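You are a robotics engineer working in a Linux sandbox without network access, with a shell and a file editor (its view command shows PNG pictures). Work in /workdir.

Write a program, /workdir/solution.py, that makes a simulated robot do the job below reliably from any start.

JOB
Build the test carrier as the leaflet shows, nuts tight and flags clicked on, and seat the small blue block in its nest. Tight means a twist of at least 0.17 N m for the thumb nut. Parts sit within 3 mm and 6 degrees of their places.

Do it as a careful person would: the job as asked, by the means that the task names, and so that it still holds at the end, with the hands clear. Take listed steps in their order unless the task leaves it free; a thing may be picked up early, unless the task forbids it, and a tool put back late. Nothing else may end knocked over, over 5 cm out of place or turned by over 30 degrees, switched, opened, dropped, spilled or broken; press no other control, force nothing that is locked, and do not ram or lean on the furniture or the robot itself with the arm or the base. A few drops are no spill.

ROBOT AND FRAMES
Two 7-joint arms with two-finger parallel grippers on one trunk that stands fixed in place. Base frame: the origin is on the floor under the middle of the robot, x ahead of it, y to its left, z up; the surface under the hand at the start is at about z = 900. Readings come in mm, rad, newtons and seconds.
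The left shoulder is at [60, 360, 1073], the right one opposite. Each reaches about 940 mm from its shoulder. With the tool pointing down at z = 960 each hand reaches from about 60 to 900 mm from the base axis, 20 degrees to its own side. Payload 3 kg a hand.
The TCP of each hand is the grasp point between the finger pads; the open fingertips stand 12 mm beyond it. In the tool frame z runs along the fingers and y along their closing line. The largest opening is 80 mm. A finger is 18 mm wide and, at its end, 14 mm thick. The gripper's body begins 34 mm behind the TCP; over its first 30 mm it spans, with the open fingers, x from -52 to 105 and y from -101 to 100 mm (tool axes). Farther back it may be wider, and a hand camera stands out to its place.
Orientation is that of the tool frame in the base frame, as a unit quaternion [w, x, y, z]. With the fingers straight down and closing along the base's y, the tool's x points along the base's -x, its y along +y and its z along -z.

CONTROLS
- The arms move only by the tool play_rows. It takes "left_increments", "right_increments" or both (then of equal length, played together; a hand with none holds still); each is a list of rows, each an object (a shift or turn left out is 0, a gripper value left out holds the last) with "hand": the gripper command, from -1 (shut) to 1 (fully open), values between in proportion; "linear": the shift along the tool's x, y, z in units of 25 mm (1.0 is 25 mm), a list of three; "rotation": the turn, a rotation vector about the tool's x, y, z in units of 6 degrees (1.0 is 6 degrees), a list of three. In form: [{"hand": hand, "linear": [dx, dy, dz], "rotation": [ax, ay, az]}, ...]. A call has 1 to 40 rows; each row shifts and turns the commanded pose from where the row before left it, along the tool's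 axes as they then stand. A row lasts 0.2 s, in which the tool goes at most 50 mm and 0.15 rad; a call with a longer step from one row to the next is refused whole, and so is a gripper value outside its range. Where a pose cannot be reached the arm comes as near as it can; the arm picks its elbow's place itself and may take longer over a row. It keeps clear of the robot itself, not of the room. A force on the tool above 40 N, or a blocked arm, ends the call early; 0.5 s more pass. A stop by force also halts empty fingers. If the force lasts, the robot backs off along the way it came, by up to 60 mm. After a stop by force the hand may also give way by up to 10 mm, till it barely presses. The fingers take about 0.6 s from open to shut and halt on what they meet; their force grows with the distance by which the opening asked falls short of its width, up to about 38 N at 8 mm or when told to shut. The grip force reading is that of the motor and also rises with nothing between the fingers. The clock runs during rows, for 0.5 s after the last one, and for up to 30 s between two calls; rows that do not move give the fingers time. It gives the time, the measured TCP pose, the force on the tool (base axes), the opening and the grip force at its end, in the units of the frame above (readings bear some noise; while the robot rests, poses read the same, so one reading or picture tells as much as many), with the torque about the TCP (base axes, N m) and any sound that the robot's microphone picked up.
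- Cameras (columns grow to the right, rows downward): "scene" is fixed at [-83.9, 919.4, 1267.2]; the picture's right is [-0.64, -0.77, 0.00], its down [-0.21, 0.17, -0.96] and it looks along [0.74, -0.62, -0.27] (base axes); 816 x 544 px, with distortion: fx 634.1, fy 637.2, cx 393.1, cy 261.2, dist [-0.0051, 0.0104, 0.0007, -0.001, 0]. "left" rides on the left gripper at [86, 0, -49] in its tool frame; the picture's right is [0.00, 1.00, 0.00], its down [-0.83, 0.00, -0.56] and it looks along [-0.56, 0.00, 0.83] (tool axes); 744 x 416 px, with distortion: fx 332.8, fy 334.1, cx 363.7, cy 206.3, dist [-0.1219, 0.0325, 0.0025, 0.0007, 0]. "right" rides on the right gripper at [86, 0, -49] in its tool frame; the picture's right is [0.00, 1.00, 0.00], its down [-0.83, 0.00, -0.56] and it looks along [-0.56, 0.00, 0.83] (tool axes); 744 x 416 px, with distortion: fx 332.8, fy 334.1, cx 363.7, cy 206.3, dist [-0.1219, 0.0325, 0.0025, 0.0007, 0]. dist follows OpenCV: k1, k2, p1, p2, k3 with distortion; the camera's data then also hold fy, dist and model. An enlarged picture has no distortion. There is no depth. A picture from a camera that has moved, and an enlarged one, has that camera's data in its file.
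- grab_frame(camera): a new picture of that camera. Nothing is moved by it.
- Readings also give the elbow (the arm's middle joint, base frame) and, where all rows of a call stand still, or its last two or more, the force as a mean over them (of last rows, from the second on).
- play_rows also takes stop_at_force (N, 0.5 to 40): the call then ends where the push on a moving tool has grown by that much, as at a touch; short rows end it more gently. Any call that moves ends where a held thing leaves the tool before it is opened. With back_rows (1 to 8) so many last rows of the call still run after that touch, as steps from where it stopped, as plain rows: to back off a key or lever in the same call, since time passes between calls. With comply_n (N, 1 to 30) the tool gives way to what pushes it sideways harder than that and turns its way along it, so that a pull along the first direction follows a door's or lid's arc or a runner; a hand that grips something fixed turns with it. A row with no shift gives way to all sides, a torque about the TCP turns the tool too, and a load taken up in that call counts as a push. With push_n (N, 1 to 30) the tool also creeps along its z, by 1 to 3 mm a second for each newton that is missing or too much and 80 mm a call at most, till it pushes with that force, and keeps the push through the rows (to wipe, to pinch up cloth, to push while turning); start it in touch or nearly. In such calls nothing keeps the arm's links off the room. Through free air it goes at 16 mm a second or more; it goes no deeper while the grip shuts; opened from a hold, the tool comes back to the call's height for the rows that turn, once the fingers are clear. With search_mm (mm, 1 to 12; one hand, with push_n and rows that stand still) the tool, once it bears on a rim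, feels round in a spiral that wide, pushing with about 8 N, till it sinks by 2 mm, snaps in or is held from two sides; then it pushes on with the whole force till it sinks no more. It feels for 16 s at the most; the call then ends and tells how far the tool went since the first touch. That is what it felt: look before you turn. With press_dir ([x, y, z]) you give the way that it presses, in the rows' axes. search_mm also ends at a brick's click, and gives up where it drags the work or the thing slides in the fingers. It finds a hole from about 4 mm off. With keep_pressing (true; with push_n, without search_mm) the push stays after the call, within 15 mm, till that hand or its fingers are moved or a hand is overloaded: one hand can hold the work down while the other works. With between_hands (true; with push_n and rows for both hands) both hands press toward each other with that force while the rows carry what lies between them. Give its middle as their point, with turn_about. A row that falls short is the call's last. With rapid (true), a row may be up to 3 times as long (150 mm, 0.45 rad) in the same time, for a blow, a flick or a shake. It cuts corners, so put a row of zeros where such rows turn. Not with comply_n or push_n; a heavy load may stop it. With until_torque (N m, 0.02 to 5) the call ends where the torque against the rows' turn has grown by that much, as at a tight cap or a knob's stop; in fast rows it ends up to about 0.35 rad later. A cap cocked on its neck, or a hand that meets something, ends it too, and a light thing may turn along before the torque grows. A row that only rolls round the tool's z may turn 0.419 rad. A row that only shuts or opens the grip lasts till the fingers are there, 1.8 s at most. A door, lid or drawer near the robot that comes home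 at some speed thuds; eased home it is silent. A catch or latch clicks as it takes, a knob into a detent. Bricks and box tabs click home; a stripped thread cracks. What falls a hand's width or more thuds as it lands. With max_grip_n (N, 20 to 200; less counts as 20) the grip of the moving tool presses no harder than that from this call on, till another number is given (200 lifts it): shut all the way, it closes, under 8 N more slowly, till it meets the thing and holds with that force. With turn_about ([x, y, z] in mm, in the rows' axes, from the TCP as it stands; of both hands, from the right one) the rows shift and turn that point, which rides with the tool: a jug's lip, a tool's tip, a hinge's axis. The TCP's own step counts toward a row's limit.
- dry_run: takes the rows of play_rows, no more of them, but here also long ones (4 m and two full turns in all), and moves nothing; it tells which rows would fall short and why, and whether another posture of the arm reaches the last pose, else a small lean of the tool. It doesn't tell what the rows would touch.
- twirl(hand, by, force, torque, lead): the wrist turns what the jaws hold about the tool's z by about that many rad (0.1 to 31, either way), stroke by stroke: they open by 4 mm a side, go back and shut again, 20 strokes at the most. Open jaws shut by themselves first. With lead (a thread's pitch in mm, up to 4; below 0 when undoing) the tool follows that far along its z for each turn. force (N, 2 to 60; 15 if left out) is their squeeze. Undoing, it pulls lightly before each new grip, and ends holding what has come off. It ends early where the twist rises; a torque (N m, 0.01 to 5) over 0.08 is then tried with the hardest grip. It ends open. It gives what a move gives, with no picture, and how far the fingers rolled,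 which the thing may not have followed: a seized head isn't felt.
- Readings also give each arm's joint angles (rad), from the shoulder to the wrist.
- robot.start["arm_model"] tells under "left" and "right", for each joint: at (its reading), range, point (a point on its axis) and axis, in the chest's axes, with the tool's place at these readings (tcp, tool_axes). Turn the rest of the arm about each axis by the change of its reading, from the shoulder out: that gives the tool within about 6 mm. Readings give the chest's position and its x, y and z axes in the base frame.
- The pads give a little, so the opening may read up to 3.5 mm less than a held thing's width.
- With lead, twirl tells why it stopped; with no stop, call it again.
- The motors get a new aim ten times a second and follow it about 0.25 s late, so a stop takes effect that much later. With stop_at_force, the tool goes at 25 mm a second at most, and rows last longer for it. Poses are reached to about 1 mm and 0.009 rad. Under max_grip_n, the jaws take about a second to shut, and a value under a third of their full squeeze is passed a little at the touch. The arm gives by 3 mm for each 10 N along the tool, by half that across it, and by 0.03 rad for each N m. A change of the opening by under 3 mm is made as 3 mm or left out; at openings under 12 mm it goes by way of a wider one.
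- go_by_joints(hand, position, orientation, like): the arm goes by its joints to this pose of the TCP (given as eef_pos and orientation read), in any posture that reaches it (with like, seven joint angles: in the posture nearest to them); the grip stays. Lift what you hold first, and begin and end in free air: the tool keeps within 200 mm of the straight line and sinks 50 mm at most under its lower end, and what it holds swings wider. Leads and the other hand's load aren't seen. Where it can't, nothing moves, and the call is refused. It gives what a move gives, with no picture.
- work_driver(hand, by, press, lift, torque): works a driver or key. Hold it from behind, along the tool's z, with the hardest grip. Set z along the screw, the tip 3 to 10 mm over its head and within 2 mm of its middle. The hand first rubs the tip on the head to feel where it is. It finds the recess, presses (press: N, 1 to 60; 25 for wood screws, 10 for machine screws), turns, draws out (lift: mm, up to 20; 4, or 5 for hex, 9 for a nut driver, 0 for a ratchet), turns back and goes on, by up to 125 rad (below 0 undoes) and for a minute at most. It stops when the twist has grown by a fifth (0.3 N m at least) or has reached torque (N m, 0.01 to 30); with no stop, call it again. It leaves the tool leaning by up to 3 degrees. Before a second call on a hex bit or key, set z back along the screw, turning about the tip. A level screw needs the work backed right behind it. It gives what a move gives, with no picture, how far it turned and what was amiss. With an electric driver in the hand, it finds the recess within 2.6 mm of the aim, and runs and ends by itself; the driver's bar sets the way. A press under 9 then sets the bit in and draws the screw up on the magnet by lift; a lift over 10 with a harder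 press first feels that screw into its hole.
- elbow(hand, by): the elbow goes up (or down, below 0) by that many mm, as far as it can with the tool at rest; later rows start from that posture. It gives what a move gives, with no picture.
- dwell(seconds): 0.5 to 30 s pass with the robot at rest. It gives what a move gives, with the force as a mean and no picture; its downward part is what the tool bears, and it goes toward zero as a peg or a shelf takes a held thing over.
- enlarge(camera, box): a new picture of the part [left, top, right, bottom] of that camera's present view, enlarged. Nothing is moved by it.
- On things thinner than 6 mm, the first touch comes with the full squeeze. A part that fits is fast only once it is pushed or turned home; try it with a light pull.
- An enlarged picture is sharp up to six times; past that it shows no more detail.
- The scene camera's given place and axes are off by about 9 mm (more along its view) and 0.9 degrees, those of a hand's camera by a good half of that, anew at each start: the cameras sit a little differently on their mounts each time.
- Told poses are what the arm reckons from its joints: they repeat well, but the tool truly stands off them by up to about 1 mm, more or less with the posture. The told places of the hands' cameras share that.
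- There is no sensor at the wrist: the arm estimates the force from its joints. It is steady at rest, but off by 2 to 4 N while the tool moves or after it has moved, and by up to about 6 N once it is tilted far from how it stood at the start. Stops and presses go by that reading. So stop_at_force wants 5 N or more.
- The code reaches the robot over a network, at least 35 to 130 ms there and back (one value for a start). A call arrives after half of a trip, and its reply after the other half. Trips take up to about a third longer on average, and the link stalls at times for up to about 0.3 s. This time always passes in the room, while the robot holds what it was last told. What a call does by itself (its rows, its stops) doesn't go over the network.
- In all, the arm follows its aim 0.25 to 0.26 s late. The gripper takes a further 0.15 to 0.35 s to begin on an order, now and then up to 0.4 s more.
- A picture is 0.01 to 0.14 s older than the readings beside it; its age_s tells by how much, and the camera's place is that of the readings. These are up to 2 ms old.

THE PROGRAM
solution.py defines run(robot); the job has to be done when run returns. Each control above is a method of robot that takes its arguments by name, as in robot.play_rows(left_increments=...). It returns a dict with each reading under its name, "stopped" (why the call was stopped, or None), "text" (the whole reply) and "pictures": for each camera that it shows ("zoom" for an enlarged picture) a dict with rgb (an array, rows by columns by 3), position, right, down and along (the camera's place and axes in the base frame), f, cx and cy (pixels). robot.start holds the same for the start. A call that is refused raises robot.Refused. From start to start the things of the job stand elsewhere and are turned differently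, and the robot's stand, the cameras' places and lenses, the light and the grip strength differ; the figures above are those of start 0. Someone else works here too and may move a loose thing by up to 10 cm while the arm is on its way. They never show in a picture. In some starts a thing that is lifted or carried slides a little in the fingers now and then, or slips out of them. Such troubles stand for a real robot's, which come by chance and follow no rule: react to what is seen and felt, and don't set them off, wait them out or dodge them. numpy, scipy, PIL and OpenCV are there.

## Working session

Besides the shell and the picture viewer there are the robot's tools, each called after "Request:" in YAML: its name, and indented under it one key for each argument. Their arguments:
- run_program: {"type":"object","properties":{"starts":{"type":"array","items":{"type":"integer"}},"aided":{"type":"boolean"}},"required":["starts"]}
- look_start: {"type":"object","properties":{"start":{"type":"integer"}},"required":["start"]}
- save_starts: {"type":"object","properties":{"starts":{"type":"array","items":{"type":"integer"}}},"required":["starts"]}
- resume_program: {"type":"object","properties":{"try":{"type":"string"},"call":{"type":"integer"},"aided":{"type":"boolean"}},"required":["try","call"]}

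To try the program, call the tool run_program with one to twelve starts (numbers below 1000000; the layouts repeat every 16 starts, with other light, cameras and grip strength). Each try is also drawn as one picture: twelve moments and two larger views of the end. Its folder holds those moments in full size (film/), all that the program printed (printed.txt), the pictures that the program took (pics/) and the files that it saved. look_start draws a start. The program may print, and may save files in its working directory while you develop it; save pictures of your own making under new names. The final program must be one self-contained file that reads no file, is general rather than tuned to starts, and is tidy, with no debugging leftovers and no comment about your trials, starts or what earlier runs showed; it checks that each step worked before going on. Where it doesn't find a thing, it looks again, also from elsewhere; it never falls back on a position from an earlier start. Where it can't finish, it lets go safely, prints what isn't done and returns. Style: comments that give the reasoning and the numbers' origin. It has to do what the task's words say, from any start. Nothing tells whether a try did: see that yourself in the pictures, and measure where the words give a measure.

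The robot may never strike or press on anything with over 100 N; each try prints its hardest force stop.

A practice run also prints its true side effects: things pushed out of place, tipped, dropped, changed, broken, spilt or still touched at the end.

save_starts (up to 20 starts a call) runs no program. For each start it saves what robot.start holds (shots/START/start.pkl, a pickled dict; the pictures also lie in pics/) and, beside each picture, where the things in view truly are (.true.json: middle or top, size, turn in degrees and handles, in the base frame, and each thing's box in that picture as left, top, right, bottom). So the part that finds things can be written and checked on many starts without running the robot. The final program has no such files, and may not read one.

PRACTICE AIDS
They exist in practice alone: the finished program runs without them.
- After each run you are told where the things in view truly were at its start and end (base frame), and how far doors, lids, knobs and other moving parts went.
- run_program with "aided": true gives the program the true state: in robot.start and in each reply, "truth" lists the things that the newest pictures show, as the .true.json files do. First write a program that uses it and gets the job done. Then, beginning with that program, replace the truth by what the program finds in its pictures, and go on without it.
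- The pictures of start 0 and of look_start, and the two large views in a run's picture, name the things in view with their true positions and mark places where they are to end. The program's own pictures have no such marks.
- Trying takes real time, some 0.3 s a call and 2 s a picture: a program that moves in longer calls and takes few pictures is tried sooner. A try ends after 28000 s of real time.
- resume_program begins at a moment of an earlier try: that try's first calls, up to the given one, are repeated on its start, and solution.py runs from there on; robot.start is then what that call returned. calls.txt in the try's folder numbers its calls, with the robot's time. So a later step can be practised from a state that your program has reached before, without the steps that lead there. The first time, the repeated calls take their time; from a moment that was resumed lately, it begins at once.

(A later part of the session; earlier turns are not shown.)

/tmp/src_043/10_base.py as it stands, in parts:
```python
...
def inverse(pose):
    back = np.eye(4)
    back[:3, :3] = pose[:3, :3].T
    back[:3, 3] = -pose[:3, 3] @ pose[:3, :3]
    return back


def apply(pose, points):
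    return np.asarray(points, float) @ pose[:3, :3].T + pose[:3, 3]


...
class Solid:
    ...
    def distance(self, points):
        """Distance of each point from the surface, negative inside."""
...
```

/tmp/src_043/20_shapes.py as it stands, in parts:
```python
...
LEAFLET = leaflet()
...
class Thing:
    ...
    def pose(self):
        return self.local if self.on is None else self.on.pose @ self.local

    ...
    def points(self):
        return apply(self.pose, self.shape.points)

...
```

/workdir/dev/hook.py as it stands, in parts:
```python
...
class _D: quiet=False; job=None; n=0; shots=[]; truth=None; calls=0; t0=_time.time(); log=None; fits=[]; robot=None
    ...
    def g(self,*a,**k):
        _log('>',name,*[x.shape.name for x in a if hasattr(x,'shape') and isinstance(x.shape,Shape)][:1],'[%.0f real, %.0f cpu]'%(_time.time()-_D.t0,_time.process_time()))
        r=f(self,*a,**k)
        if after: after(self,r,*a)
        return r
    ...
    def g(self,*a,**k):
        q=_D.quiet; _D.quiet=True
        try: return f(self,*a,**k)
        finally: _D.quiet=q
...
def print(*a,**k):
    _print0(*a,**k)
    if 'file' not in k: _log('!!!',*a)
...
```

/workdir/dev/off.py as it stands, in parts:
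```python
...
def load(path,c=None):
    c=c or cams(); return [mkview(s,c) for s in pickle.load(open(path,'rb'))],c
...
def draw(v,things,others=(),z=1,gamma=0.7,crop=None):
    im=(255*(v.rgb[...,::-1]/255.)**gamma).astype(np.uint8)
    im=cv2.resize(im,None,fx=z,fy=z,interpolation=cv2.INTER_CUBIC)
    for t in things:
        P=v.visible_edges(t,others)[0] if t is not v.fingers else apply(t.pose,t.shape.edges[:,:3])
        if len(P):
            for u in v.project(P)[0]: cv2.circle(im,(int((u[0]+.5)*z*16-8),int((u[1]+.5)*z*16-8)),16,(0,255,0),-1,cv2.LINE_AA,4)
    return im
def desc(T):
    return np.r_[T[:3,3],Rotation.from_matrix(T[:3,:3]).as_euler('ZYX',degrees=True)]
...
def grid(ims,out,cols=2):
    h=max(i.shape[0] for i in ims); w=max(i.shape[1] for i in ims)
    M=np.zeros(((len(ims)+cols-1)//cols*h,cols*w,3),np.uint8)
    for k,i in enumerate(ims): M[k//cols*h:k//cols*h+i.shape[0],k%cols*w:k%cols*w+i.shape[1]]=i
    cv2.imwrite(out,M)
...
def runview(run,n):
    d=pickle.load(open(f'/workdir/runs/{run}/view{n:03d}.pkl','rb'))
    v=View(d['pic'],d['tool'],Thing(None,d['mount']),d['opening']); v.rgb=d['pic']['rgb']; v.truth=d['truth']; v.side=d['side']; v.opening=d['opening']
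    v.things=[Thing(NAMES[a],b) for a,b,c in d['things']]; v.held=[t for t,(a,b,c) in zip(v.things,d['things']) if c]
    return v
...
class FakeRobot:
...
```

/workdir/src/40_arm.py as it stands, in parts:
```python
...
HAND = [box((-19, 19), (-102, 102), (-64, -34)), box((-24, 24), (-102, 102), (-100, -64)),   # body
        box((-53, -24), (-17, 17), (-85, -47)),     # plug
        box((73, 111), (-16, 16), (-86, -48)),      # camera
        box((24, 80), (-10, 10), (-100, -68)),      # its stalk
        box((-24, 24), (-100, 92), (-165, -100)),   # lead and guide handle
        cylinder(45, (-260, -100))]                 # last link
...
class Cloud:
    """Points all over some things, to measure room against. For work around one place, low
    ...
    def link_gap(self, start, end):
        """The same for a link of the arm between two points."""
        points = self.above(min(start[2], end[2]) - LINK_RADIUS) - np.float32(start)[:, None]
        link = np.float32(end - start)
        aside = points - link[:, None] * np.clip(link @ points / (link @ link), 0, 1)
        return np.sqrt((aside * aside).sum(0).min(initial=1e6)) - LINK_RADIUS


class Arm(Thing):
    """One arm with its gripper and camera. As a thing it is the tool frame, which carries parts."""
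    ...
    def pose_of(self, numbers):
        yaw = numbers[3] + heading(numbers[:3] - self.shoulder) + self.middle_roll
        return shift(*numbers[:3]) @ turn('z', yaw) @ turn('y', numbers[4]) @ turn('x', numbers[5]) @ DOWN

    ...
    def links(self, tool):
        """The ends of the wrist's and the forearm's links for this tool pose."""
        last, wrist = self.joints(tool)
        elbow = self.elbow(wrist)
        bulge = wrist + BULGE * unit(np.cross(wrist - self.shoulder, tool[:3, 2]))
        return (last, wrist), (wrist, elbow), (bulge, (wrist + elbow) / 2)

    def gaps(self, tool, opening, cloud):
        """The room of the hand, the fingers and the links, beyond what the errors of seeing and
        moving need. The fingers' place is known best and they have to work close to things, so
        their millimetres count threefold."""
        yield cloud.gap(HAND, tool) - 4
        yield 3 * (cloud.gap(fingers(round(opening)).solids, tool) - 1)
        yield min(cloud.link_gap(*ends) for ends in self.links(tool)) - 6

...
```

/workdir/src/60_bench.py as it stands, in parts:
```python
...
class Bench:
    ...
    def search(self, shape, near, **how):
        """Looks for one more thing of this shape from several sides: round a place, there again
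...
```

View /workdir/runs/044_start1095/film.png

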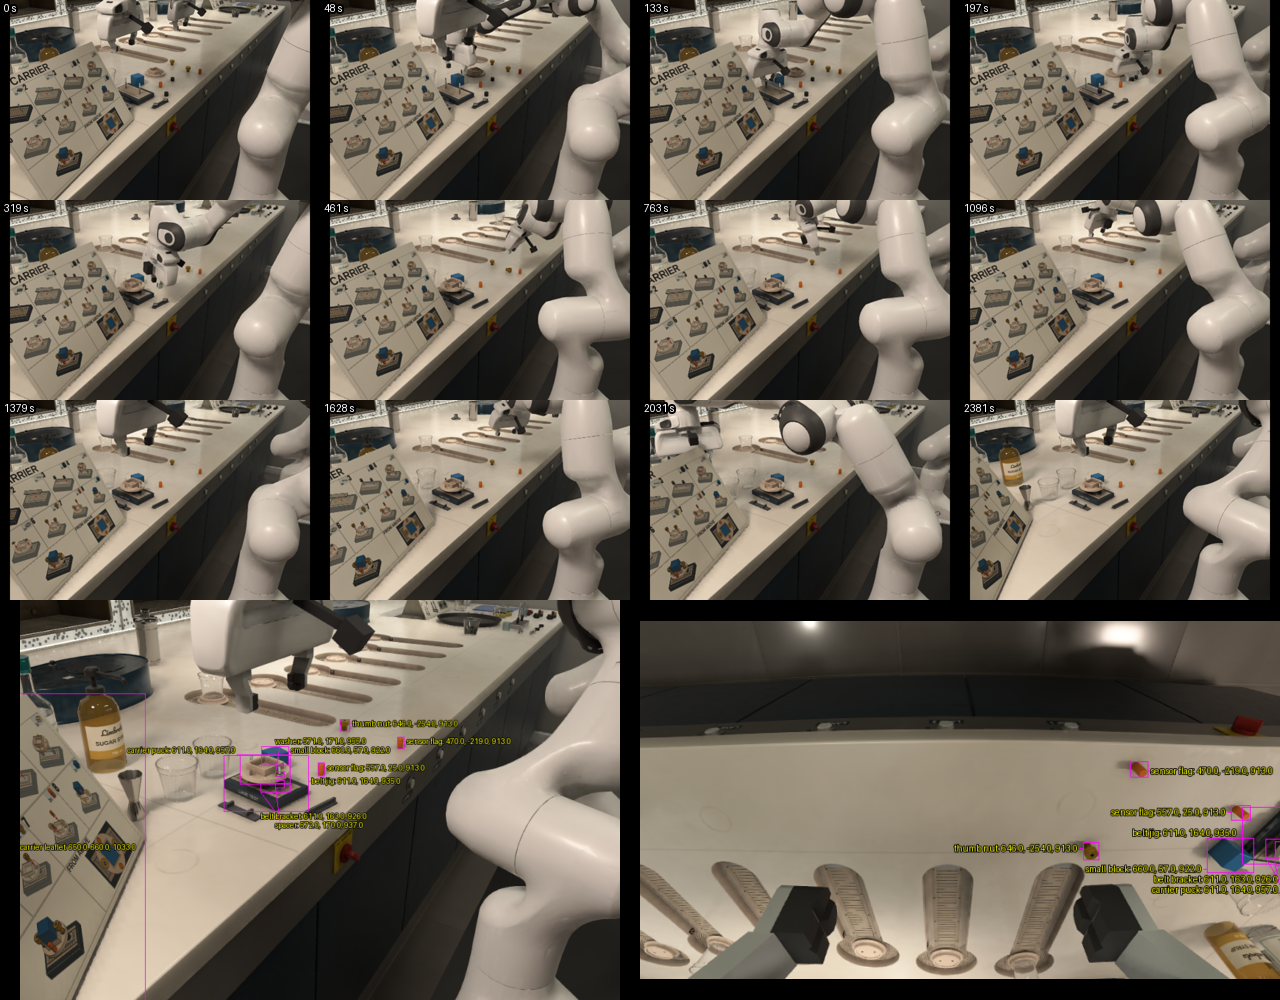

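```bash
cd /workdir; n=$(grep -n "> pick thumb nut" runs/044_start1095/log.txt | head -1 | cut -d: -f1); sed -n "$((n+30)),\$p" runs/044_start1095/log.txt | grep -v "fit v5[3-5]" | sed 's/play_ //; s/  */ /g' | cut -c1-210 | head -60
```

```text
 #195 t426 l n22 hand80 [ 556.4 -194.4 1009.6 -56.9 -10. -0. ] F [0.1, 0.8, -1.6] w 80.0 J [0.4, 0.8, 0.7] sw 64 (6s) 
 #196 look 55 left
 found thumb nut [ 541.5 -208.6 912.3 178.6 90. 0. ] truth [([646.0, -254.0, 913.0], 148.0, 0), ([528.0, -208.0, 912.0], -92.0, 90)]
> pick thumb nut [1018 real, 95 cpu]
> choose_grasp thumb nut [1018 real, 95 cpu]
 grasp left yaw 180 bends [ 0 0 -24 0 0 0 0] room 5.5 cost 13.7
 #197 t461 l n24 hand40 [ 520. -209.1 1017.4 94.9 -23.8 0.1] F [-0.5, 0.2, -0.2] w 40.0 J [0.9, 0.5, 0.0] sw 13 (42s) 
 #198 look 56 left
 recheck v56 thumb nut 0.4; thumb nut 1.1; flag 0.3; ERR [-0.1 -0.5 0.3] yaw 0.0 truetilt 90
 #199 t463 l n3 hand40 [ 520. -209. 1017.5 94.4 -23.8 0.1] F [0.1, 0.9, -0.1] w 40.0 J [0.9, 0.5, 0.0] sw 13 (2s) 
 #200 t467 l n18 stop10 [ 519.2 -208.3 933.1 94.4 -23.8 0.2] F [0.6, 0.3, -0.9] w 40.0 J [0.9, 0.6, 0.0] sw 12 (7s) 
 #201 look 57 left
 fit v57 0.83 thumb nut [ 539.9 -208.7 912.6 178. 90. 0. ] ERR [-1.6 -0.2 0.6] yaw 0.0 truetilt 90;
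 #202 t468 l n3 [ 517.9 -208.1 933.6 94. -23.8 0.1] F [0.9, -0.3, -0.6] w 40.0 J [0.9, 0.6, 0.0] sw 12 (2s) 
 #203 t470 l n4 stop10 [ 517.8 -208.3 917. 94. -23.8 0.2] F [0.0, -0.8, -0.2] w 40.0 J [0.9, 0.6, 0.0] sw 12 (2s) 
 #204 t471 l n1 hand0 [ 518. -208.2 917. 94.1 -24.1 -0.3] F [-0.6, -0.6, -0.4] w 24.2 J [0.9, 0.6, 0.0] sw 12 (2s) 
 #205 t476 l n22 stop15 [ 517.3 -207.8 1017.5 94.1 -24.1 -0.3] F [-0.1, -0.8, -2.0] w 24.2 J [0.9, 0.5, 0.0] sw 13 (11s) 
 #206 look 58 left
 hold v58 0.87 moved [ 0.21 -0.02 -0.49 -0.08 -1.88 -0.16] [ 539.6 -208.6 1013.6 -8.6 88. 173.4] ERR [-0.9 -0.1 1.1] yaw -0.0 truetilt 90
> place thumb nut [1096 real, 96 cpu]
> set_aside thumb nut [1096 real, 96 cpu]
 #207 l play_rows RAISED a part has slipped out of the left hand [ 536.3 -123.3 1022.7 106.3 32.2 0.1] w 0.0 stopped in row 9 (left hand): the held thing left the tool; the commanded pose is now the measured on
!!! Setback: a part has slipped out of the left hand.
> relocate thumb nut [1104 real, 96 cpu]
> search [1104 real, 96 cpu]
 #208 t481 l n5 hand80 [ 538.4 -121. 1110.3 120.2 20.1 0.2] F [-0.6, 2.3, 0.5] w 79.7 J [0.6, 0.5, 0.2] sw 9 (2s) heard: thud, thud
 #209 look 59 left
 #210 t487 l n28 hand80 [ 550.3 -117. 1109.8 -30.7 20.2 -0. ] F [0.4, -0.3, -0.8] w 79.7 J [0.6, 0.5, 0.4] sw 38 (8s) 
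 #211 look 60 left
 #212 t490 l n11 hand80 [ 550.9 -124.3 1109.7 -90. 20.2 0.4] F [-0.1, 2.1, -0.6] w 79.7 J [0.3, 0.3, 0.6] sw 45 (4s) 
 #213 look 61 left
 recheck v59 flag 0.4;
 #214 t503 l n4 hand80 [ 533.1 -123.3 1040.3 -89.7 20. -0.1] F [1.4, 0.2, -1.1] w 79.7 J [0.3, 0.4, 0.6] sw 51 (15s) 
 #215 look 62 left
 #216 t506 l n11 hand80 [ 541.7 -132.8 1039.8 -29.4 20. -0.1] F [1.0, 2.5, 1.3] w 79.7 J [0.6, 0.6, 0.4] sw 42 (5s) 
 #217 look 63 left
 #218 t511 l n22 hand80 [ 555.8 -114.2 1039.9 103.7 20.1 0.3] F [-1.0, 0.8, 0.3] w 79.7 J [0.6, 0.6, 0.2] sw 11 (8s) 
 #219 look 64 left
 recheck v62 flag 0.2;
 #220 t520 l n6 hand80 [ 473.2 -38.9 1109.7 104.4 20. 0. ] F [-0.1, 1.9, 0.7] w 79.7 J [0.5, 0.2, 0.2] sw 4 (12s) 
 #221 look 65 left
 #222 t523 l n11 hand80 [ 478.6 -33.9 1110.2 42.9 19.9 -0.2] F [1.4, 2.6, -0.1] w 79.7 J [0.5, 0.3, 0.3] sw 17 (4s) 
 #223 look 66 left
 #224 t526 l n13 hand80 [ 485.4 -36.2 1110.4 -31.7 19.8 0.2] F [2.0, 1.2, -1.8] w 79.7 J [0.5, 0.1, 0.4] sw 19 (4s) 
 #225 look 67 left
 recheck v65 flag 0.3;
 #226 t543 l n14 hand80 [ 484. -284. 1109.1 -93.3 19.7 -0.2] F [0.6, 1.7, -1.1] w 79.7 J [0.7, 0.6, 0.6] sw 53 (20s) 
 #227 look 68 left
 #228 t547 l n16 hand80 [ 505.8 -197. 1110.3 -8.9 0.1 0.2] F [1.2, 1.0, -1.1] w 79.7 J [0.6, 0.6, 0.4] sw 34 (5s) 
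 #229 look 69 left
 #230 t550 l n11 hand80 [ 420.3 -215.9 1109.7 58. -0.1 -0.2] F [-0.9, 2.5, 0.3] w 79.7 J [0.8, 0.4, 0.3] sw 24 (3s) 
 #231 look 70 left
 recheck v68 flag 0.9;
 #232 t566 l n23 hand80 [ 725.8 -42.7 1110.4 -104. 20.3 -0.3] F [0.8, 0.3, 0.3] w 79.7 J [0.3, 0.6, 0.5] sw 44 (18s) 
 #233 look 71 left
 #234 t570 l n18 hand80 [ 700.2 44.9 1110.4 -3.8 0. -0.3] F [0.0, 0.5, -1.3] w 79.7 J [0.3, 0.6, 0.3] sw 20 (7s) 
 #235 look 72 left
 #236 t573 l n11 hand80 [ 636.7 -14.9 1109.6 63.4 -0.1 -0.2] F [0.6, 2.1, -0.7] w 79.7 J [0.5, 0.4, 0.1] sw 11 (3s) 
 #237 look 73 left
 recheck v71 block 0.5;
```

```bash
cd /workdir; grep -n "RAISED\|passed its limit\|go_by\|^> \|!!!" runs/044_start1095/log.txt | sed -n '/pick thumb nut/,$p' | sed 's/play_ //; s/  */ /g' | cut -c1-200 | tail -50
```

```text
288:> pick thumb nut [883 real, 54 cpu]
289:> choose_grasp thumb nut [883 real, 54 cpu]
301: #182 l play_rows RAISED a part has slipped out of the left hand [ 532.8 -210.7 953.8 50.3 0.1 -0. ] w 0.0 stopped in row 7 (left hand): the held thing left the tool; the commanded pose is now the
304:!!! Setback: the thumb nut has not come along.
305:> relocate thumb nut [913 real, 54 cpu]
306:> search [913 real, 54 cpu]
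665:> pick thumb nut [1018 real, 95 cpu]
666:> choose_grasp thumb nut [1018 real, 95 cpu]
681:> place thumb nut [1096 real, 96 cpu]
682:> set_aside thumb nut [1096 real, 96 cpu]
683: #207 l play_rows RAISED a part has slipped out of the left hand [ 536.3 -123.3 1022.7 106.3 32.2 0.1] w 0.0 stopped in row 9 (left hand): the held thing left the tool; the commanded pose is now t
684:!!! Setback: a part has slipped out of the left hand.
685:> relocate thumb nut [1104 real, 96 cpu]
686:> search [1104 real, 96 cpu]
758: #270 t734 l n5 [ 697.7 401.6 1178.4 -98.7 10.4 -1.6] F [-1.1, 3.0, 1.2] w 79.7 J [0.1, 0.2, -0.2] sw 5 (1s) stopped in row 2 (left hand): the force on the tool passed its limit at 42 N (the readi
759:!!! Setback: the left hand stopped 111 mm short (stopped in row 2 (left hand): the force on the tool passed its limit at 42 N (the readings are from after the stop); the commanded pose is now the 
760:> relocate thumb nut [1570 real, 215 cpu]
761:> search [1570 real, 215 cpu]
833: #333 t1002 l n9 [ 675.8 382.9 1176.4 -98.8 9.5 -0.5] F [0.7, 1.3, 0.0] w 79.7 J [0.2, 0.1, -0.3] sw 4 (2s) stopped in row 5 (left hand): the force on the tool passed its limit at 40 N (the readin
834:!!! Setback: the left hand stopped 134 mm short (stopped in row 5 (left hand): the force on the tool passed its limit at 40 N (the readings are from after the stop); the commanded pose is now the 
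835:> relocate thumb nut [2011 real, 342 cpu]
836:> search [2011 real, 342 cpu]
908: #396 t1262 l n10 [ 676.7 383.5 1177. -98.7 9.7 0.1] F [1.3, 2.4, 0.0] w 79.7 J [0.3, 0.1, -0.3] sw 7 (2s) stopped in row 6 (left hand): the force on the tool passed its limit at 40 N (the reading
909:!!! Setback: the left hand stopped 133 mm short (stopped in row 6 (left hand): the force on the tool passed its limit at 40 N (the readings are from after the stop); the commanded pose is now the 
910:> relocate thumb nut [2454 real, 457 cpu]
911:> search [2454 real, 457 cpu]
982: #458 t1514 l n10 [ 705.3 409.9 1177.1 -98.1 11.4 -1.2] F [-0.9, -1.8, 3.6] w 79.4 J [-0.1, 0.2, 0.0] sw 4 (2s) stopped in row 7 (left hand): the force on the tool passed its limit at 66 N (the re
983:!!! Setback: the left hand stopped 102 mm short (stopped in row 7 (left hand): the force on the tool passed its limit at 66 N (the readings are from after the stop); the commanded pose is now the 
984:> relocate thumb nut [2851 real, 569 cpu]
985:> search [2851 real, 569 cpu]
1025: #493 t1640 r go_by n0 [ 340. -519.5 1310.1 -15.3 0.2 0.1] F [-0.2, -0.3, 1.3] w 80.0 J [0.1, -0.7, -0.4] sw 121 (7s) 
1059: #523 t1785 l n10 [ 702.2 411.1 1157.3 -98.8 9.9 -0.1] F [0.0, -0.3, -0.5] w 79.7 J [0.0, 0.2, -0.1] sw 1 (2s) stopped in row 7 (left hand): the force on the tool passed its limit at 40 N (the re
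1060:!!! Setback: the left hand stopped 91 mm short (stopped in row 7 (left hand): the force on the tool passed its limit at 40 N (the readings are from after the stop); the commanded pose is now the 
1061:> relocate thumb nut [3248 real, 692 cpu]
1062:> search [3248 real, 692 cpu]
1134: #586 t2054 l n5 [ 712.1 424.3 1147.6 -98.8 10.2 -0.5] F [0.0, 1.6, 0.8] w 79.7 J [-0.3, 0.2, 0.2] sw 14 (2s) stopped in row 3 (left hand): the force on the tool passed its limit at 40 N (the rea
1135:!!! Setback: the left hand stopped 72 mm short (stopped in row 3 (left hand): the force on the tool passed its limit at 40 N (the readings are from after the stop); the commanded pose is now the 
1136:> relocate thumb nut [3655 real, 818 cpu]
1137:> search [3655 real, 818 cpu]
1214:!!! Stopped: the thumb nut is nowhere to be seen. Not done: thumb nut, thumb nut, flag, flag, block.
```

```bash
cd /workdir; sed -n '744,758p' runs/044_start1095/log.txt | sed 's/play_ //; s/  */ /g' | cut -c1-170; grep "thing " runs/044_start1095/log.txt; grep -n -B1 -A12 "^LEAFLET\|^BOTTLES" src/20_shapes.py | head -70
```

```text
 #258 look 82 left
 recheck v80 jig 0.5; cup 1.1; cup 2.5; bracket rest 1.0; block 1.1;
 #259 t677 l n15 hand80 [ 477.7 446.9 1109.1 -11.7 20. 0.3] F [-0.6, 3.8, 0.6] w 79.7 J [0.3, -0.3, -0.3] sw 30 (12s) 
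 #260 look 83 left
 #261 t680 l n11 hand80 [ 474.2 439.9 1110.2 48.9 20. 0. ] F [1.7, 1.6, -0.6] w 79.7 J [0.2, -0.2, -0.3] sw 21 (4s) 
 #262 look 84 left
 #263 t683 l n11 hand80 [ 475.4 435.3 1109.6 109.7 20.2 0.1] F [0.5, 0.9, -0.6] w 79.7 J [0.0, -0.3, -0.3] sw 32 (3s) 
 #264 look 85 left
 recheck v83 leaflet MISSING;
 #265 t712 l n40 hand80 [ 716. 447. 1110.8 7.8 19.7 -0.2] F [-0.7, 2.2, 1.6] w 79.7 J [-0.0, 0.6, -0.1] sw 3 (29s) 
 #266 t713 l n1 [ 716. 446.8 1110.8 7.8 19.8 -0.1] F [-0.8, 2.4, 1.4] w 79.7 J [-0.0, 0.6, -0.1] sw 3 (2s) 
 #267 look 86 left
 #268 t724 l n40 hand80 [ 474.9 435.4 1109.5 109.7 20.4 0.1] F [-0.6, -0.7, 1.0] w 79.7 J [0.1, -0.3, -0.3] sw 34 (14s) 
 #269 t732 l n40 [ 686.8 394. 1178.7 -98.6 10.3 -1.1] F [-3.5, -4.9, 20.5] w 79.4 J [0.1, 0.1, -0.2] sw 4 (11s) 
 #270 t734 l n5 [ 697.7 401.6 1178.4 -98.7 10.4 -1.6] F [-1.1, 3.0, 1.2] w 79.7 J [0.1, 0.2, -0.2] sw 5 (1s) stopped in row 2 (left hand): the force on the tool passed it
    thing jig [611.2 163.9 900.8 170.4]
    thing leaflet [571.  534.9 900.  -83.3]
    thing bottles [571.  534.9 900.   -0. ]
    thing cup [762.1 150.  900.   -0. ]
    thing cup [752.3 270.  900.   -0. ]
    thing spirit measure [759.9 380.6 900.    0. ]
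    thing bracket [605.1 260.7 913.  173.8]
    thing bracket rest [605.1 260.7 900.  173.8]
    thing puck [657.9 -96.8 900.   68.6]
    thing block [660.7  57.1 900.   69. ]
    thing thumb nut [ 532.6 -211.   900.     0. ]
    thing thumb nut [ 646.5 -254.2  900.    -0. ]
    thing flag [558.   25.9 900.   -0. ]
    thing flag [ 470.3 -219.2  900.     0. ]
    thing washer rail [476.8 167.9 900.   77.2]
    thing washer [482.7 194.3 913.   77.2]
    thing washer [470.8 141.6 913.   77.2]
    thing spacer [546.1 -67.1 900.   -0. ]
    thing spacer [495.4  85.3 900.    0. ]
  #182 l play_rows RAISED a part has slipped out of the left hand [ 532.8 -210.7  953.8   50.3    0.1   -0. ] w 0.0 stopped in row 7 (left hand): the held thing left the tool; the commanded pose is now the measured one
  #207 l play_rows RAISED a part has slipped out of the left hand [ 536.3 -123.3 1022.7  106.3   32.2    0.1] w 0.0 stopped in row 9 (left hand): the held thing left the tool; the commanded pose is now the measured one
179-
180:LEAFLET = leaflet()
181-# The bar's bottles stand in a row 370 mm behind the leaflet. The hands keep in front of them.
182:BOTTLES = Shape('bottles', [box((360, 440), (-400, 200), (0, 320))], [np.zeros((0, 7))], step=20)
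183-FINGERTIP = 12.0   # beyond the TCP
184-
185-
186-@functools.cache
187-def fingers(opening):
188-    """The fingers in the tool frame: a pad 18 wide and 14 thick, on a shank that flares outward."""
189-    solids, edges = [], []
190-    for s in SIDES:
191-        face = s * opening / 2
192-        solids += [box((-8.7, 8.7), (face, face + s * 14), (-5, FINGERTIP)),
193-                   box((-10.5, 10.5), (face + s * 8, face + s * 21), (-15, -5)),
194-                   box((-10.5, 10.5), (face + s * 12, face + s * 27), (-34, -15))]
```

```bash
cd /workdir; cat dev/off.py | head -60; ls runs/044_start1095 | head -20; ls runs/044_start1095/film
```

```text
import sys,glob,pickle,json,time,os
import numpy as np, cv2
np.set_printoptions(precision=2,suppress=True,linewidth=200)
for f in sorted(glob.glob('/workdir/src/*.py')): exec(compile(open(f).read(),f,'exec'))
def qpose(p,q):
    T=shift(*p); T[:3,:3]=Rotation.from_quat([*q[1:],q[0]]).as_matrix(); return T
def pinhole(p):
    if 'dist' not in p: return p
    K=np.array([[p['f'],0,p['cx']],[0,p['fy'],p['cy']],[0,0,1]]); N=K.copy(); N[1,1]=p['f']
    return dict(rgb=cv2.undistort(p['rgb'],K,np.array(p['dist']),None,N),f=p['f'],cx=p['cx'],cy=p['cy'])
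def mkview(s,cams):
    h=s['hand']; r=s['read']; p=pinhole(s['pic'])
    v=View(p,qpose(r[h+'_eef_pos'],r[h+'_orientation']),cams[h],r[h+'_width']); v.rgb=p['rgb']; v.tag=s['tag']; v.hand=h
    return v
def cams(): return {h:Thing(None,nominal_mount()) for h in ('left','right')}
def load(path,c=None):
    c=c or cams(); return [mkview(s,c) for s in pickle.load(open(path,'rb'))],c
def survey(n): return load(glob.glob(f'/workdir/runs/01[12]_start{n}/shots.pkl')[0])
def cal0():
    x=np.load('/workdir/dev/cal0_tool.npy'); a=np.arctan2(.5615,.8275)
    A0=np.array([[0,1,0],[-np.cos(a),0,-np.sin(a)],[-np.sin(a),0,np.cos(a)]])
    T=shift(*(np.array([85.6,0,-48.5])+x[4:7])); T[:3,:3]=(Rotation.from_rotvec(x[7:10]).as_matrix()@A0).T; return T
SH={'belt jig':'JIG','belt bracket':'BRACKET','carrier puck':'PUCK','spacer':'SPACER','washer':'WASHER','small block':'BLOCK','thumb nut':'NUT','sensor flag':'FLAG'}
def truth(n):
    T={}
    for c in ('scene','left','right'):
        for t in json.load(open(f'/workdir/shots/{n%16}/pics/000_{c}.true.json'))['things']: T[(t['name'],tuple(t['centre']))]=t
    out=[]
    for t in T.values():
        if t['name'] in SH:
            s=globals()[SH[t['name']]]; out.append(Thing(s,shift(*t['centre'][:2],COUNTER+(REST if s in(BRACKET,WASHER) else 0))@turn('z',t['yaw'])))
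    return out
def draw(v,things,others=(),z=1,gamma=0.7,crop=None):
    im=(255*(v.rgb[...,::-1]/255.)**gamma).astype(np.uint8)
    im=cv2.resize(im,None,fx=z,fy=z,interpolation=cv2.INTER_CUBIC)
    for t in things:
        P=v.visible_edges(t,others)[0] if t is not v.fingers else apply(t.pose,t.shape.edges[:,:3])
        if len(P):
            for u in v.project(P)[0]: cv2.circle(im,(int((u[0]+.5)*z*16-8),int((u[1]+.5)*z*16-8)),16,(0,255,0),-1,cv2.LINE_AA,4)
    return im
def desc(T):
    return np.r_[T[:3,3],Rotation.from_matrix(T[:3,:3]).as_euler('ZYX',degrees=True)]
def delta(T): return np.r_[T[:3,3],np.degrees(Rotation.from_matrix(T[:3,:3]).as_rotvec())]
def grid(ims,out,cols=2):
    h=max(i.shape[0] for i in ims); w=max(i.shape[1] for i in ims)
    M=np.zeros(((len(ims)+cols-1)//cols*h,cols*w,3),np.uint8)
    for k,i in enumerate(ims): M[k//cols*h:k//cols*h+i.shape[0],k%cols*w:k%cols*w+i.shape[1]]=i
    cv2.imwrite(out,M)
NAMES={s.name:s for s in (JIG,REST_BAR,RAIL,BRACKET,SPACER,PUCK,WASHER,NUT,FLAG,BLOCK,CUP,MEASURE,LEAFLET,BOTTLES)}
def runview(run,n):
    d=pickle.load(open(f'/workdir/runs/{run}/view{n:03d}.pkl','rb'))
    v=View(d['pic'],d['tool'],Thing(None,d['mount']),d['opening']); v.rgb=d['pic']['rgb']; v.truth=d['truth']; v.side=d['side']; v.opening=d['opening']
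    v.things=[Thing(NAMES[a],b) for a,b,c in d['things']]; v.held=[t for t,(a,b,c) in zip(v.things,d['things']) if c]
    return v
def rect(v,F,u,w,k=1.5):
    a,b=np.meshgrid(np.arange(u[0],u[1],1/k),np.arange(w[1],w[0],-1/k))
    uv=v.project(apply(F,np.c_[a.ravel(),b.ravel(),0*a.ravel()]))[0].astype(np.float32).reshape(*a.shape,2)
    return cv2.remap(v.rgb[...,::-1].copy(),uv[...,0],uv[...,1],cv2.INTER_CUBIC)
class FakeRobot:
    def __init__(s,n): s.start=pickle.load(open(f'/workdir/shots/{n%16}/start.pkl','rb'))
calls.txt
film
film.png
log.txt
o014.jpg
o015.jpg
o016.jpg
o017.jpg
o018.jpg
o019.jpg
o020.jpg
o021.jpg
o022.jpg
o023.jpg
o024.jpg
o025.jpg
o026.jpg
o027.jpg
o028.jpg
o029.jpg
00_0s.png
01_48s.png
02_133s.png
03_197s.png
04_319s.png
05_461s.png
06_763s.png
07_1096s.png
08_1379s.png
09_1628s.png
10_2031s.png
11_2381s.png
```

```bash
cd /workdir; sed -n 150,183p src/20_shapes.py; cat > /tmp/t1.py <<'E'
exec(open('/workdir/dev/off.py').read())
v=runview('044_start1095',86)
R=FakeRobot(1095); arm=Arm(R,'left',dict(R.start))
L=[t for t in v.things if t.shape is LEAFLET][0]; print(desc(L.pose))
cl=Cloud(v.things); cL=Cloud([L])
for num in ([686.8,394,1178.7,-98.6,10.3,-1.1],[697.7,401.6,1178.4,-98.7,10.4,-1.6],[716,447,1110.8,7.8,19.7,0],[770,440,1110,-98.7,10,0]):
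    T=arm.pose_of(np.array(num)); print(num,desc(T).round(1),np.round(list(arm.gaps(T,80,cl)),1))
    P=L.points(); loc=apply(inverse(T),P); d=np.min([s.distance(loc) for s in HAND],0); i=d.argmin(); print('   hand-leaflet',d[i].round(1),loc[i].round(0),P[i].round(0))
    for a,b in arm.links(T): print('   link',a.round(0),b.round(0),cL.link_gap(a,b).round(1))
ims=[draw(runview('044_start1095',n),[L],(),1) for n in (83,84,85,86)]
grid(ims,'/tmp/g.jpg')
E
OMP_NUM_THREADS=1 python /tmp/t1.py
```

```text
NUT = Shape(
    'thumb nut', [cylinder(7.5, (0, 14)), cylinder(12.3, (14, 27))],
    [circle(12, 26.8, 36), circle(12, 14.3, 36), circle(7.2, 0.3, 20), circle(3.8, 26.8, 12)],
    [(12.3, (15, 26), 0, 0), (7.5, (1, 13), 0, 0)], paint='brass',
    tilts=[('y', 71), ('y', 90), ('y', 180)])   # at 71 degrees it lies on its head and neck

FLAG = Shape(
    'flag', [cylinder(7.5, (0, 24.4)), cylinder(6.6, (24.4, 25.6))],
    [circle(6.7, 25.2, 28, kind=FAR_SIDE), circle(7.3, 0.2, 28), circle(3.3, 0, 16)], [(7.5, (1, 23), 0, 0)],
    paint='orange', tilts=[('y', 90), ('y', 180)])

BLOCK = RoundedCube('block', 44.5, 3, 'blue')

# The bar's things that stand higher than the hand's body does when it grasps a part.
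CUP = Shape('cup', [cylinder(radius, (z, z + 25)) for radius, z in ((31, 0), (35.5, 25), (41, 50))],
            [circle(40.5, 75, 60)], step=4)   # clear, but its wall dims and bends what is behind it
MEASURE = Shape('spirit measure', [cylinder(22, (0, 88))], [circle(21.5, 88, 40)])


def leaflet():
    """A board of 420 x 300 that leans back at 62 degrees on a flat foot and a prop, printed with a grid."""
    face = shift(y=-94) @ turn('x', 62)
    marks = [line((-200, v, 0), (200, v, 0), 40, DARK_LINE) for v in (8.5, 97.2, 185.5)]
    marks += [line((u, 100, 0), (u, 272, 0), 14, DARK_LINE) for u in (-201, -100.5, 0, 100.5, 201)]
    marks += [line((s * 210, 10, 0), (s * 210, 295, 0), 30) for s in SIDES]
    solids = [box((-210, 210), (0, 300), (-4, 0), face), box((-128, 128), (0, 90), (0, 150))]
    foot = [line((s * 210, -94, 2), (s * 210, 96, 2), 40) for s in SIDES]
    return Shape('leaflet', solids, [carried(face, np.vstack(marks))] + foot, step=6)


LEAFLET = leaflet()
# The bar's bottles stand in a row 370 mm behind the leaflet. The hands keep in front of them.
BOTTLES = Shape('bottles', [box((360, 440), (-400, 200), (0, 320))], [np.zeros((0, 7))], step=20)
FINGERTIP = 12.0   # beyond the TCP
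[570.79 534.7  900.   -83.33  -0.    -0.  ]
[686.8, 394, 1178.7, -98.6, 10.3, -1.1] [ 686.8  394.  1178.7   39.5  -10.3 -178.9] [ 18.   39.7 939. ]
   hand-leaflet 44.9 [-28. -56.  10.] [ 631.  421. 1165.]
   link [ 661.  367. 1382.] [ 574.  362. 1371.] 945.0
   link [ 574.  362. 1371.] [ 181.  361. 1376.] 945.0
   link [ 568.  437. 1380.] [ 377.  361. 1373.] 945.0
[697.7, 401.6, 1178.4, -98.7, 10.4, -1.6] [ 697.7  401.6 1178.4   40.   -10.4 -178.4] [ 18.  63. 939.]
   hand-leaflet 45.6 [-31. -72.  10.] [ 629.  439. 1165.]
   link [ 673.  373. 1382.] [ 586.  367. 1370.] 945.0
   link [ 586.  367. 1370.] [ 193.  362. 1371.] 945.0
   link [ 579.  441. 1380.] [ 389.  364. 1371.] 945.0
[716, 447, 1110.8, 7.8, 19.7, 0] [ 716.   447.  1110.8  150.4  -19.7  180. ] [ 17.3  63.  199.9]
   hand-leaflet 21.3 [  35. -116.  -43.] [ 642.  356. 1163.]
   link [ 777.  412. 1306.] [ 693.  395. 1329.] 945.0
   link [ 693.  395. 1329.] [ 303.  374. 1290.] 945.0
   link [ 683.  468. 1345.] [ 498.  384. 1310.] 945.0
[770, 440, 1110, -98.7, 10, 0] [ 770.   440.  1110.    42.7  -10.   180. ] [ 18.  63. 939.]
   hand-leaflet 48.7 [ -63. -131.  -65.] [ 627.  487. 1163.]
   link [ 744.  416. 1314.] [ 657.  407. 1302.] 945.0
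   link [ 657.  407. 1302.] [ 266.  376. 1326.] 945.0
   link [ 648.  481. 1309.] [ 461.  391. 1314.] 945.0
```

View /tmp/g.jpg

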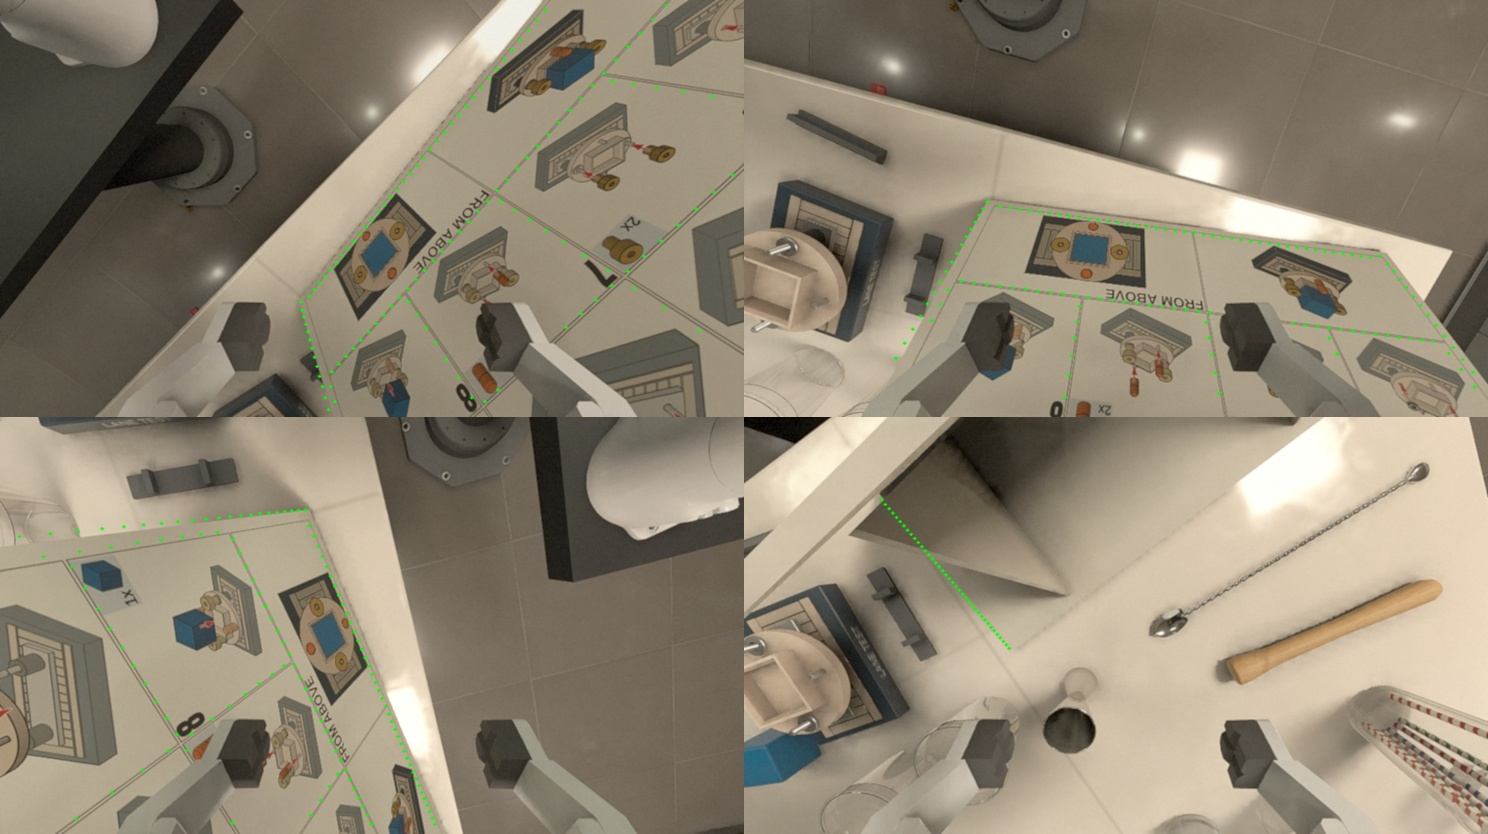

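```bash
cd /workdir; cat > /tmp/t2.py <<'E'
exec(open('/workdir/dev/off.py').read())
v=runview('044_start1095',86)
R=FakeRobot(1095); arm=Arm(R,'left',dict(R.start))
L=[t for t in v.things if t.shape is LEAFLET][0]
for num in ([686.8,394,1178.7,-98.6,10.3,-1.1],[697.7,401.6,1178.4,-98.7,10.4,-1.6],[675.8,382.9,1176.4,-98.8,9.5,-0.5],[676.7,383.5,1177,-98.7,9.7,0.1],[705.3,409.9,1177.1,-98.1,11.4,-1.2]):
    T=arm.pose_of(np.array(num)); print([apply(inverse(L.pose)@T,(0,s*47,12)).round(0) for s in (-1,1)])
print([k for k in vars(v)])
d=pickle.load(open('runs/044_start1095/view086.pkl','rb')); C=d['tool']@d['mount']; p=d['pic']
for name,(u,w) in dict(glass=(640,305),spoon=(420,205),mud=(490,252),measure=(335,265)).items():
    r=C[:3,:3]@np.array([(u-p['cx'])/p['f'],(w-p['cy'])/p['f'],1]); P=C[:3,3]+r*(900-C[2,3])/r[2]; print(name,P.round(0),(P-L.pose[:3,3]).round(0))
import re
log=open('runs/044_start1095/log.txt').read().split('\n')
ns=[int(l.split()[2]) for i,l in enumerate(log) if ' look ' in l and i>0 and re.search(r'\[ ?(7\d\d|8\d\d)\.\d* +(3\d\d|4\d\d|5\d\d)\.',log[i-1])]
print(ns)
grid([draw(runview('044_start1095',n),[L],(),1) for n in ns[-4:]],'/tmp/g.jpg')
E
OMP_NUM_THREADS=1 python /tmp/t2.py; ls dev; cat dev/exp.sh
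```

```text
[array([112.,  75., 268.]), array([191., 126., 266.])]
[array([106.,  86., 268.]), array([185., 138., 265.])]
[array([122.,  64., 265.]), array([202., 113., 264.])]
[array([121.,  65., 265.]), array([201., 114., 265.])]
[array([ 99.,  94., 266.]), array([177., 148., 264.])]
['tool', 'camera', 'fingers', 'lens', 'image', 'rgb', 'truth', 'side', 'opening', 'things', 'held']
glass [972. 656. 900.] [401. 121.   0.]
spoon [745. 492. 900.] [174. -43.   0.]
mud [828. 534. 900.] [258.  -0.   0.]
measure [759. 381. 900.] [ 188. -154.    0.]
[86, 114, 142, 170, 198, 226, 254, 255, 256]
cal0_cam.npy
cal0_mix.npy
cal0_tool.npy
cals.pkl
drop.py
e1.py
e2.py
e3.py
e4.py
e5.py
e6.py
e7.py
e8.py
e9.py
exp.sh
g1.py
g2.py
g3.py
g4.py
hook.py
layouts.py
lg.sh
mix.sh
mont.py
off.py
resume.py
sv.py
sv2.py
sv3.py
t1.py
t10.py
t11.py
t12.py
t13.py
t14.py
t15.py
t16.py
t17.py
t18.py
t19.py
t2.py
t20.py
t21.py
t22.py
t3.py
t30.py
t31.py
t4.py
t5.py
t6.py
t7.py
t8.py
t9.py
torque.py
vis0.py
xlib.py
#!/bin/sh
# exp.sh FILE: src + hook + an experiment's run()
cd /workdir; cat src/*.py dev/hook.py $1 > solution.py; python -m py_compile solution.py
```

View /tmp/g.jpg

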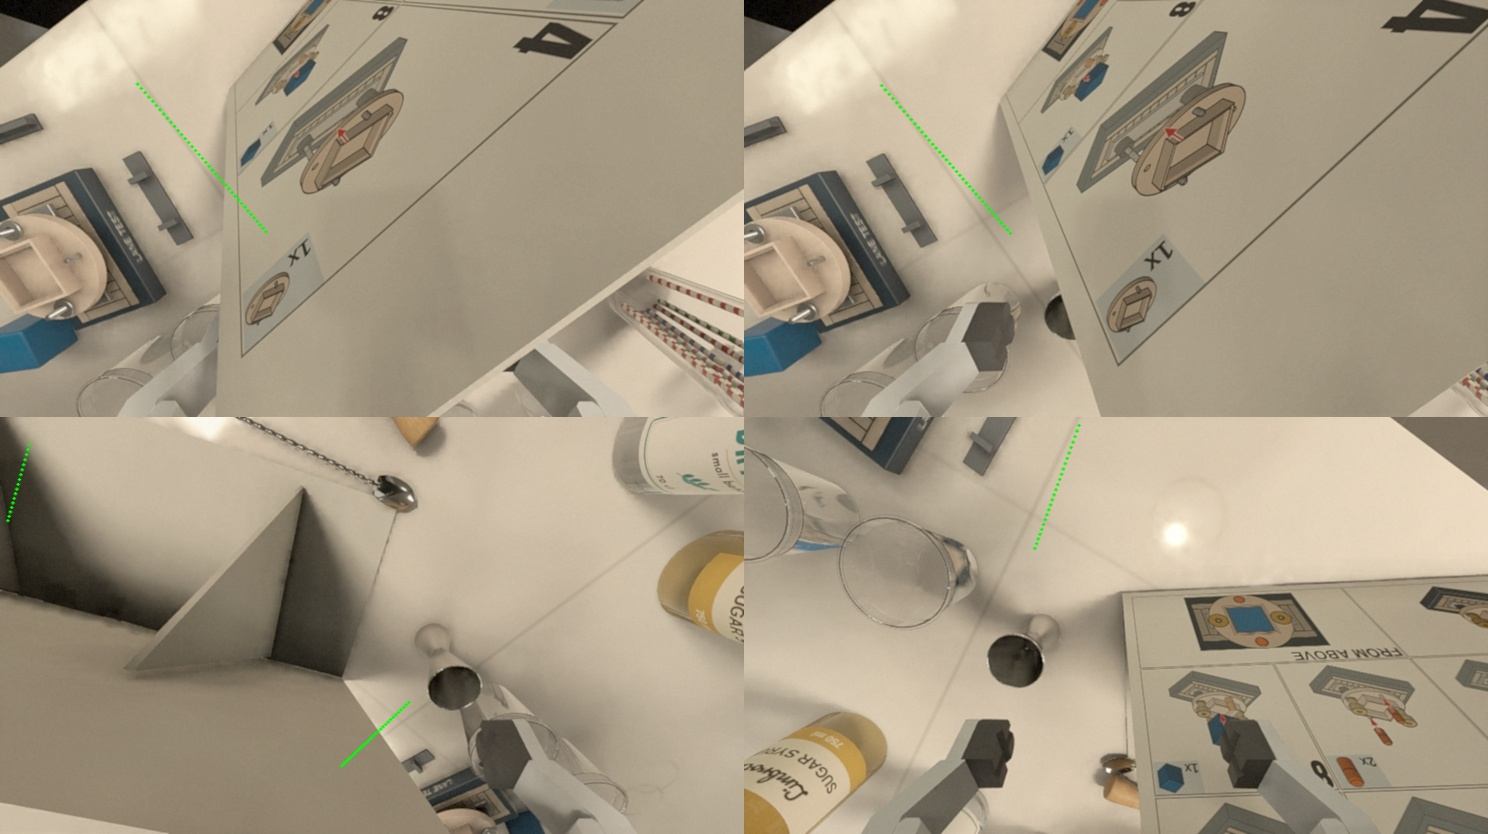

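```bash
cd /workdir; cat > /tmp/sl.py <<'E'
import glob,re,numpy as np
runs=0
for f in sorted(glob.glob('runs/0[234]*/log.txt')):
    if f[5:8] in('021','022','023') : continue
    L=open(f).read().split('\n')
    if not any('survey' in l for l in L[:3]): continue
    runs+=1; part=None; t0=None; last=None; step=None
    for i,l in enumerate(L):
        if l.startswith('> pick'): part=l[7:l.index(' [')]
        if l.startswith('> ') and l.split()[1] in('pick','place','set_aside'): step=l.split()[1]
        m=re.search(r' t(\d+) ',l)
        if m: last=int(m.group(1))
        if 'hand0 ' in l and m: t0=last
        if 'RAISED a part has slipped' in l:
            p=[float(x) for x in re.search(r'\[([^\]]*)\]',l).group(1).split()]
            row=re.search(r'row (\d+)',l).group(1)
            fd=next((x for x in L[i:] if x.startswith('    found')),None)
            q=[float(x) for x in re.search(r'\[([^\]]*)\]',fd).group(1).split()] if fd else None
            print(f[5:18],part,step,'z%.0f'%p[2],'row',row,'since',last-t0,'moved %.0f tilt %.0f'%(np.hypot(q[0]-p[0],q[1]-p[1]),abs(q[4])) if q else 'LOST')
print(runs)
E
python /tmp/sl.py
```

```text
026_start75/l thumb nut pick z980 row 6 since 0 moved 10 tilt 71
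026_start75/l washer pick z960 row 5 since 0 moved 10 tilt 45
026_start79/l thumb nut place z1026 row 6 since 5 moved 65 tilt 0
026_start84/l thumb nut pick z953 row 7 since 0 moved 3 tilt 0
026_start86/l bracket pick z955 row 8 since 0 moved 44 tilt 0
026_start87/l thumb nut pick z967 row 10 since 0 moved 62 tilt 0
029_start1010 spacer pick z984 row 15 since 0 moved 2 tilt 0
029_start1010 flag pick z998 row 17 since 0 moved 0 tilt 0
029_start1010 flag place z1023 row 5 since 5 moved 76 tilt 90
029_start1011 puck pick z980 row 13 since 0 moved 3 tilt 0
029_start1023 flag pick z972 row 11 since 0 moved 1 tilt 0
031_start1023 puck pick z970 row 11 since 0 moved 11 tilt 0
031_start1023 washer place z1007 row 5 since 4 moved 39 tilt 0
031_start1028 bracket place z1012 row 12 since 5 moved 59 tilt 0
032_start1045 flag place z1025 row 8 since 5 moved 63 tilt 0
032_start1046 spacer place z1017 row 6 since 5 moved 45 tilt 90
032_start1049 spacer pick z969 row 12 since 0 moved 1 tilt 0
032_start1049 thumb nut place z1027 row 8 since 5 moved 66 tilt 0
036_start1042 flag pick z975 row 12 since 0 moved 0 tilt 0
036_start1051 puck pick z961 row 9 since 0 moved 14 tilt 0
036_start1055 thumb nut pick z994 row 15 since 0 moved 1 tilt 0
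036_start1056 thumb nut place z1024 row 8 since 5 moved 163 tilt 71
036_start1058 puck pick z1005 row 18 since 0 moved 48 tilt 0
043_start1074 flag place z1024 row 6 since 6 moved 62 tilt 0
043_start1084 washer pick z975 row 13 since 0 moved 19 tilt 0
043_start1090 thumb nut place z1026 row 6 since 5 moved 144 tilt 0
044_start1095 thumb nut pick z954 row 7 since 0 moved 9 tilt 90
044_start1095 thumb nut set_aside z1023 row 9 since 5 LOST
044_start1101 thumb nut pick z1014 row 20 since 0 moved 0 tilt 0
89
```

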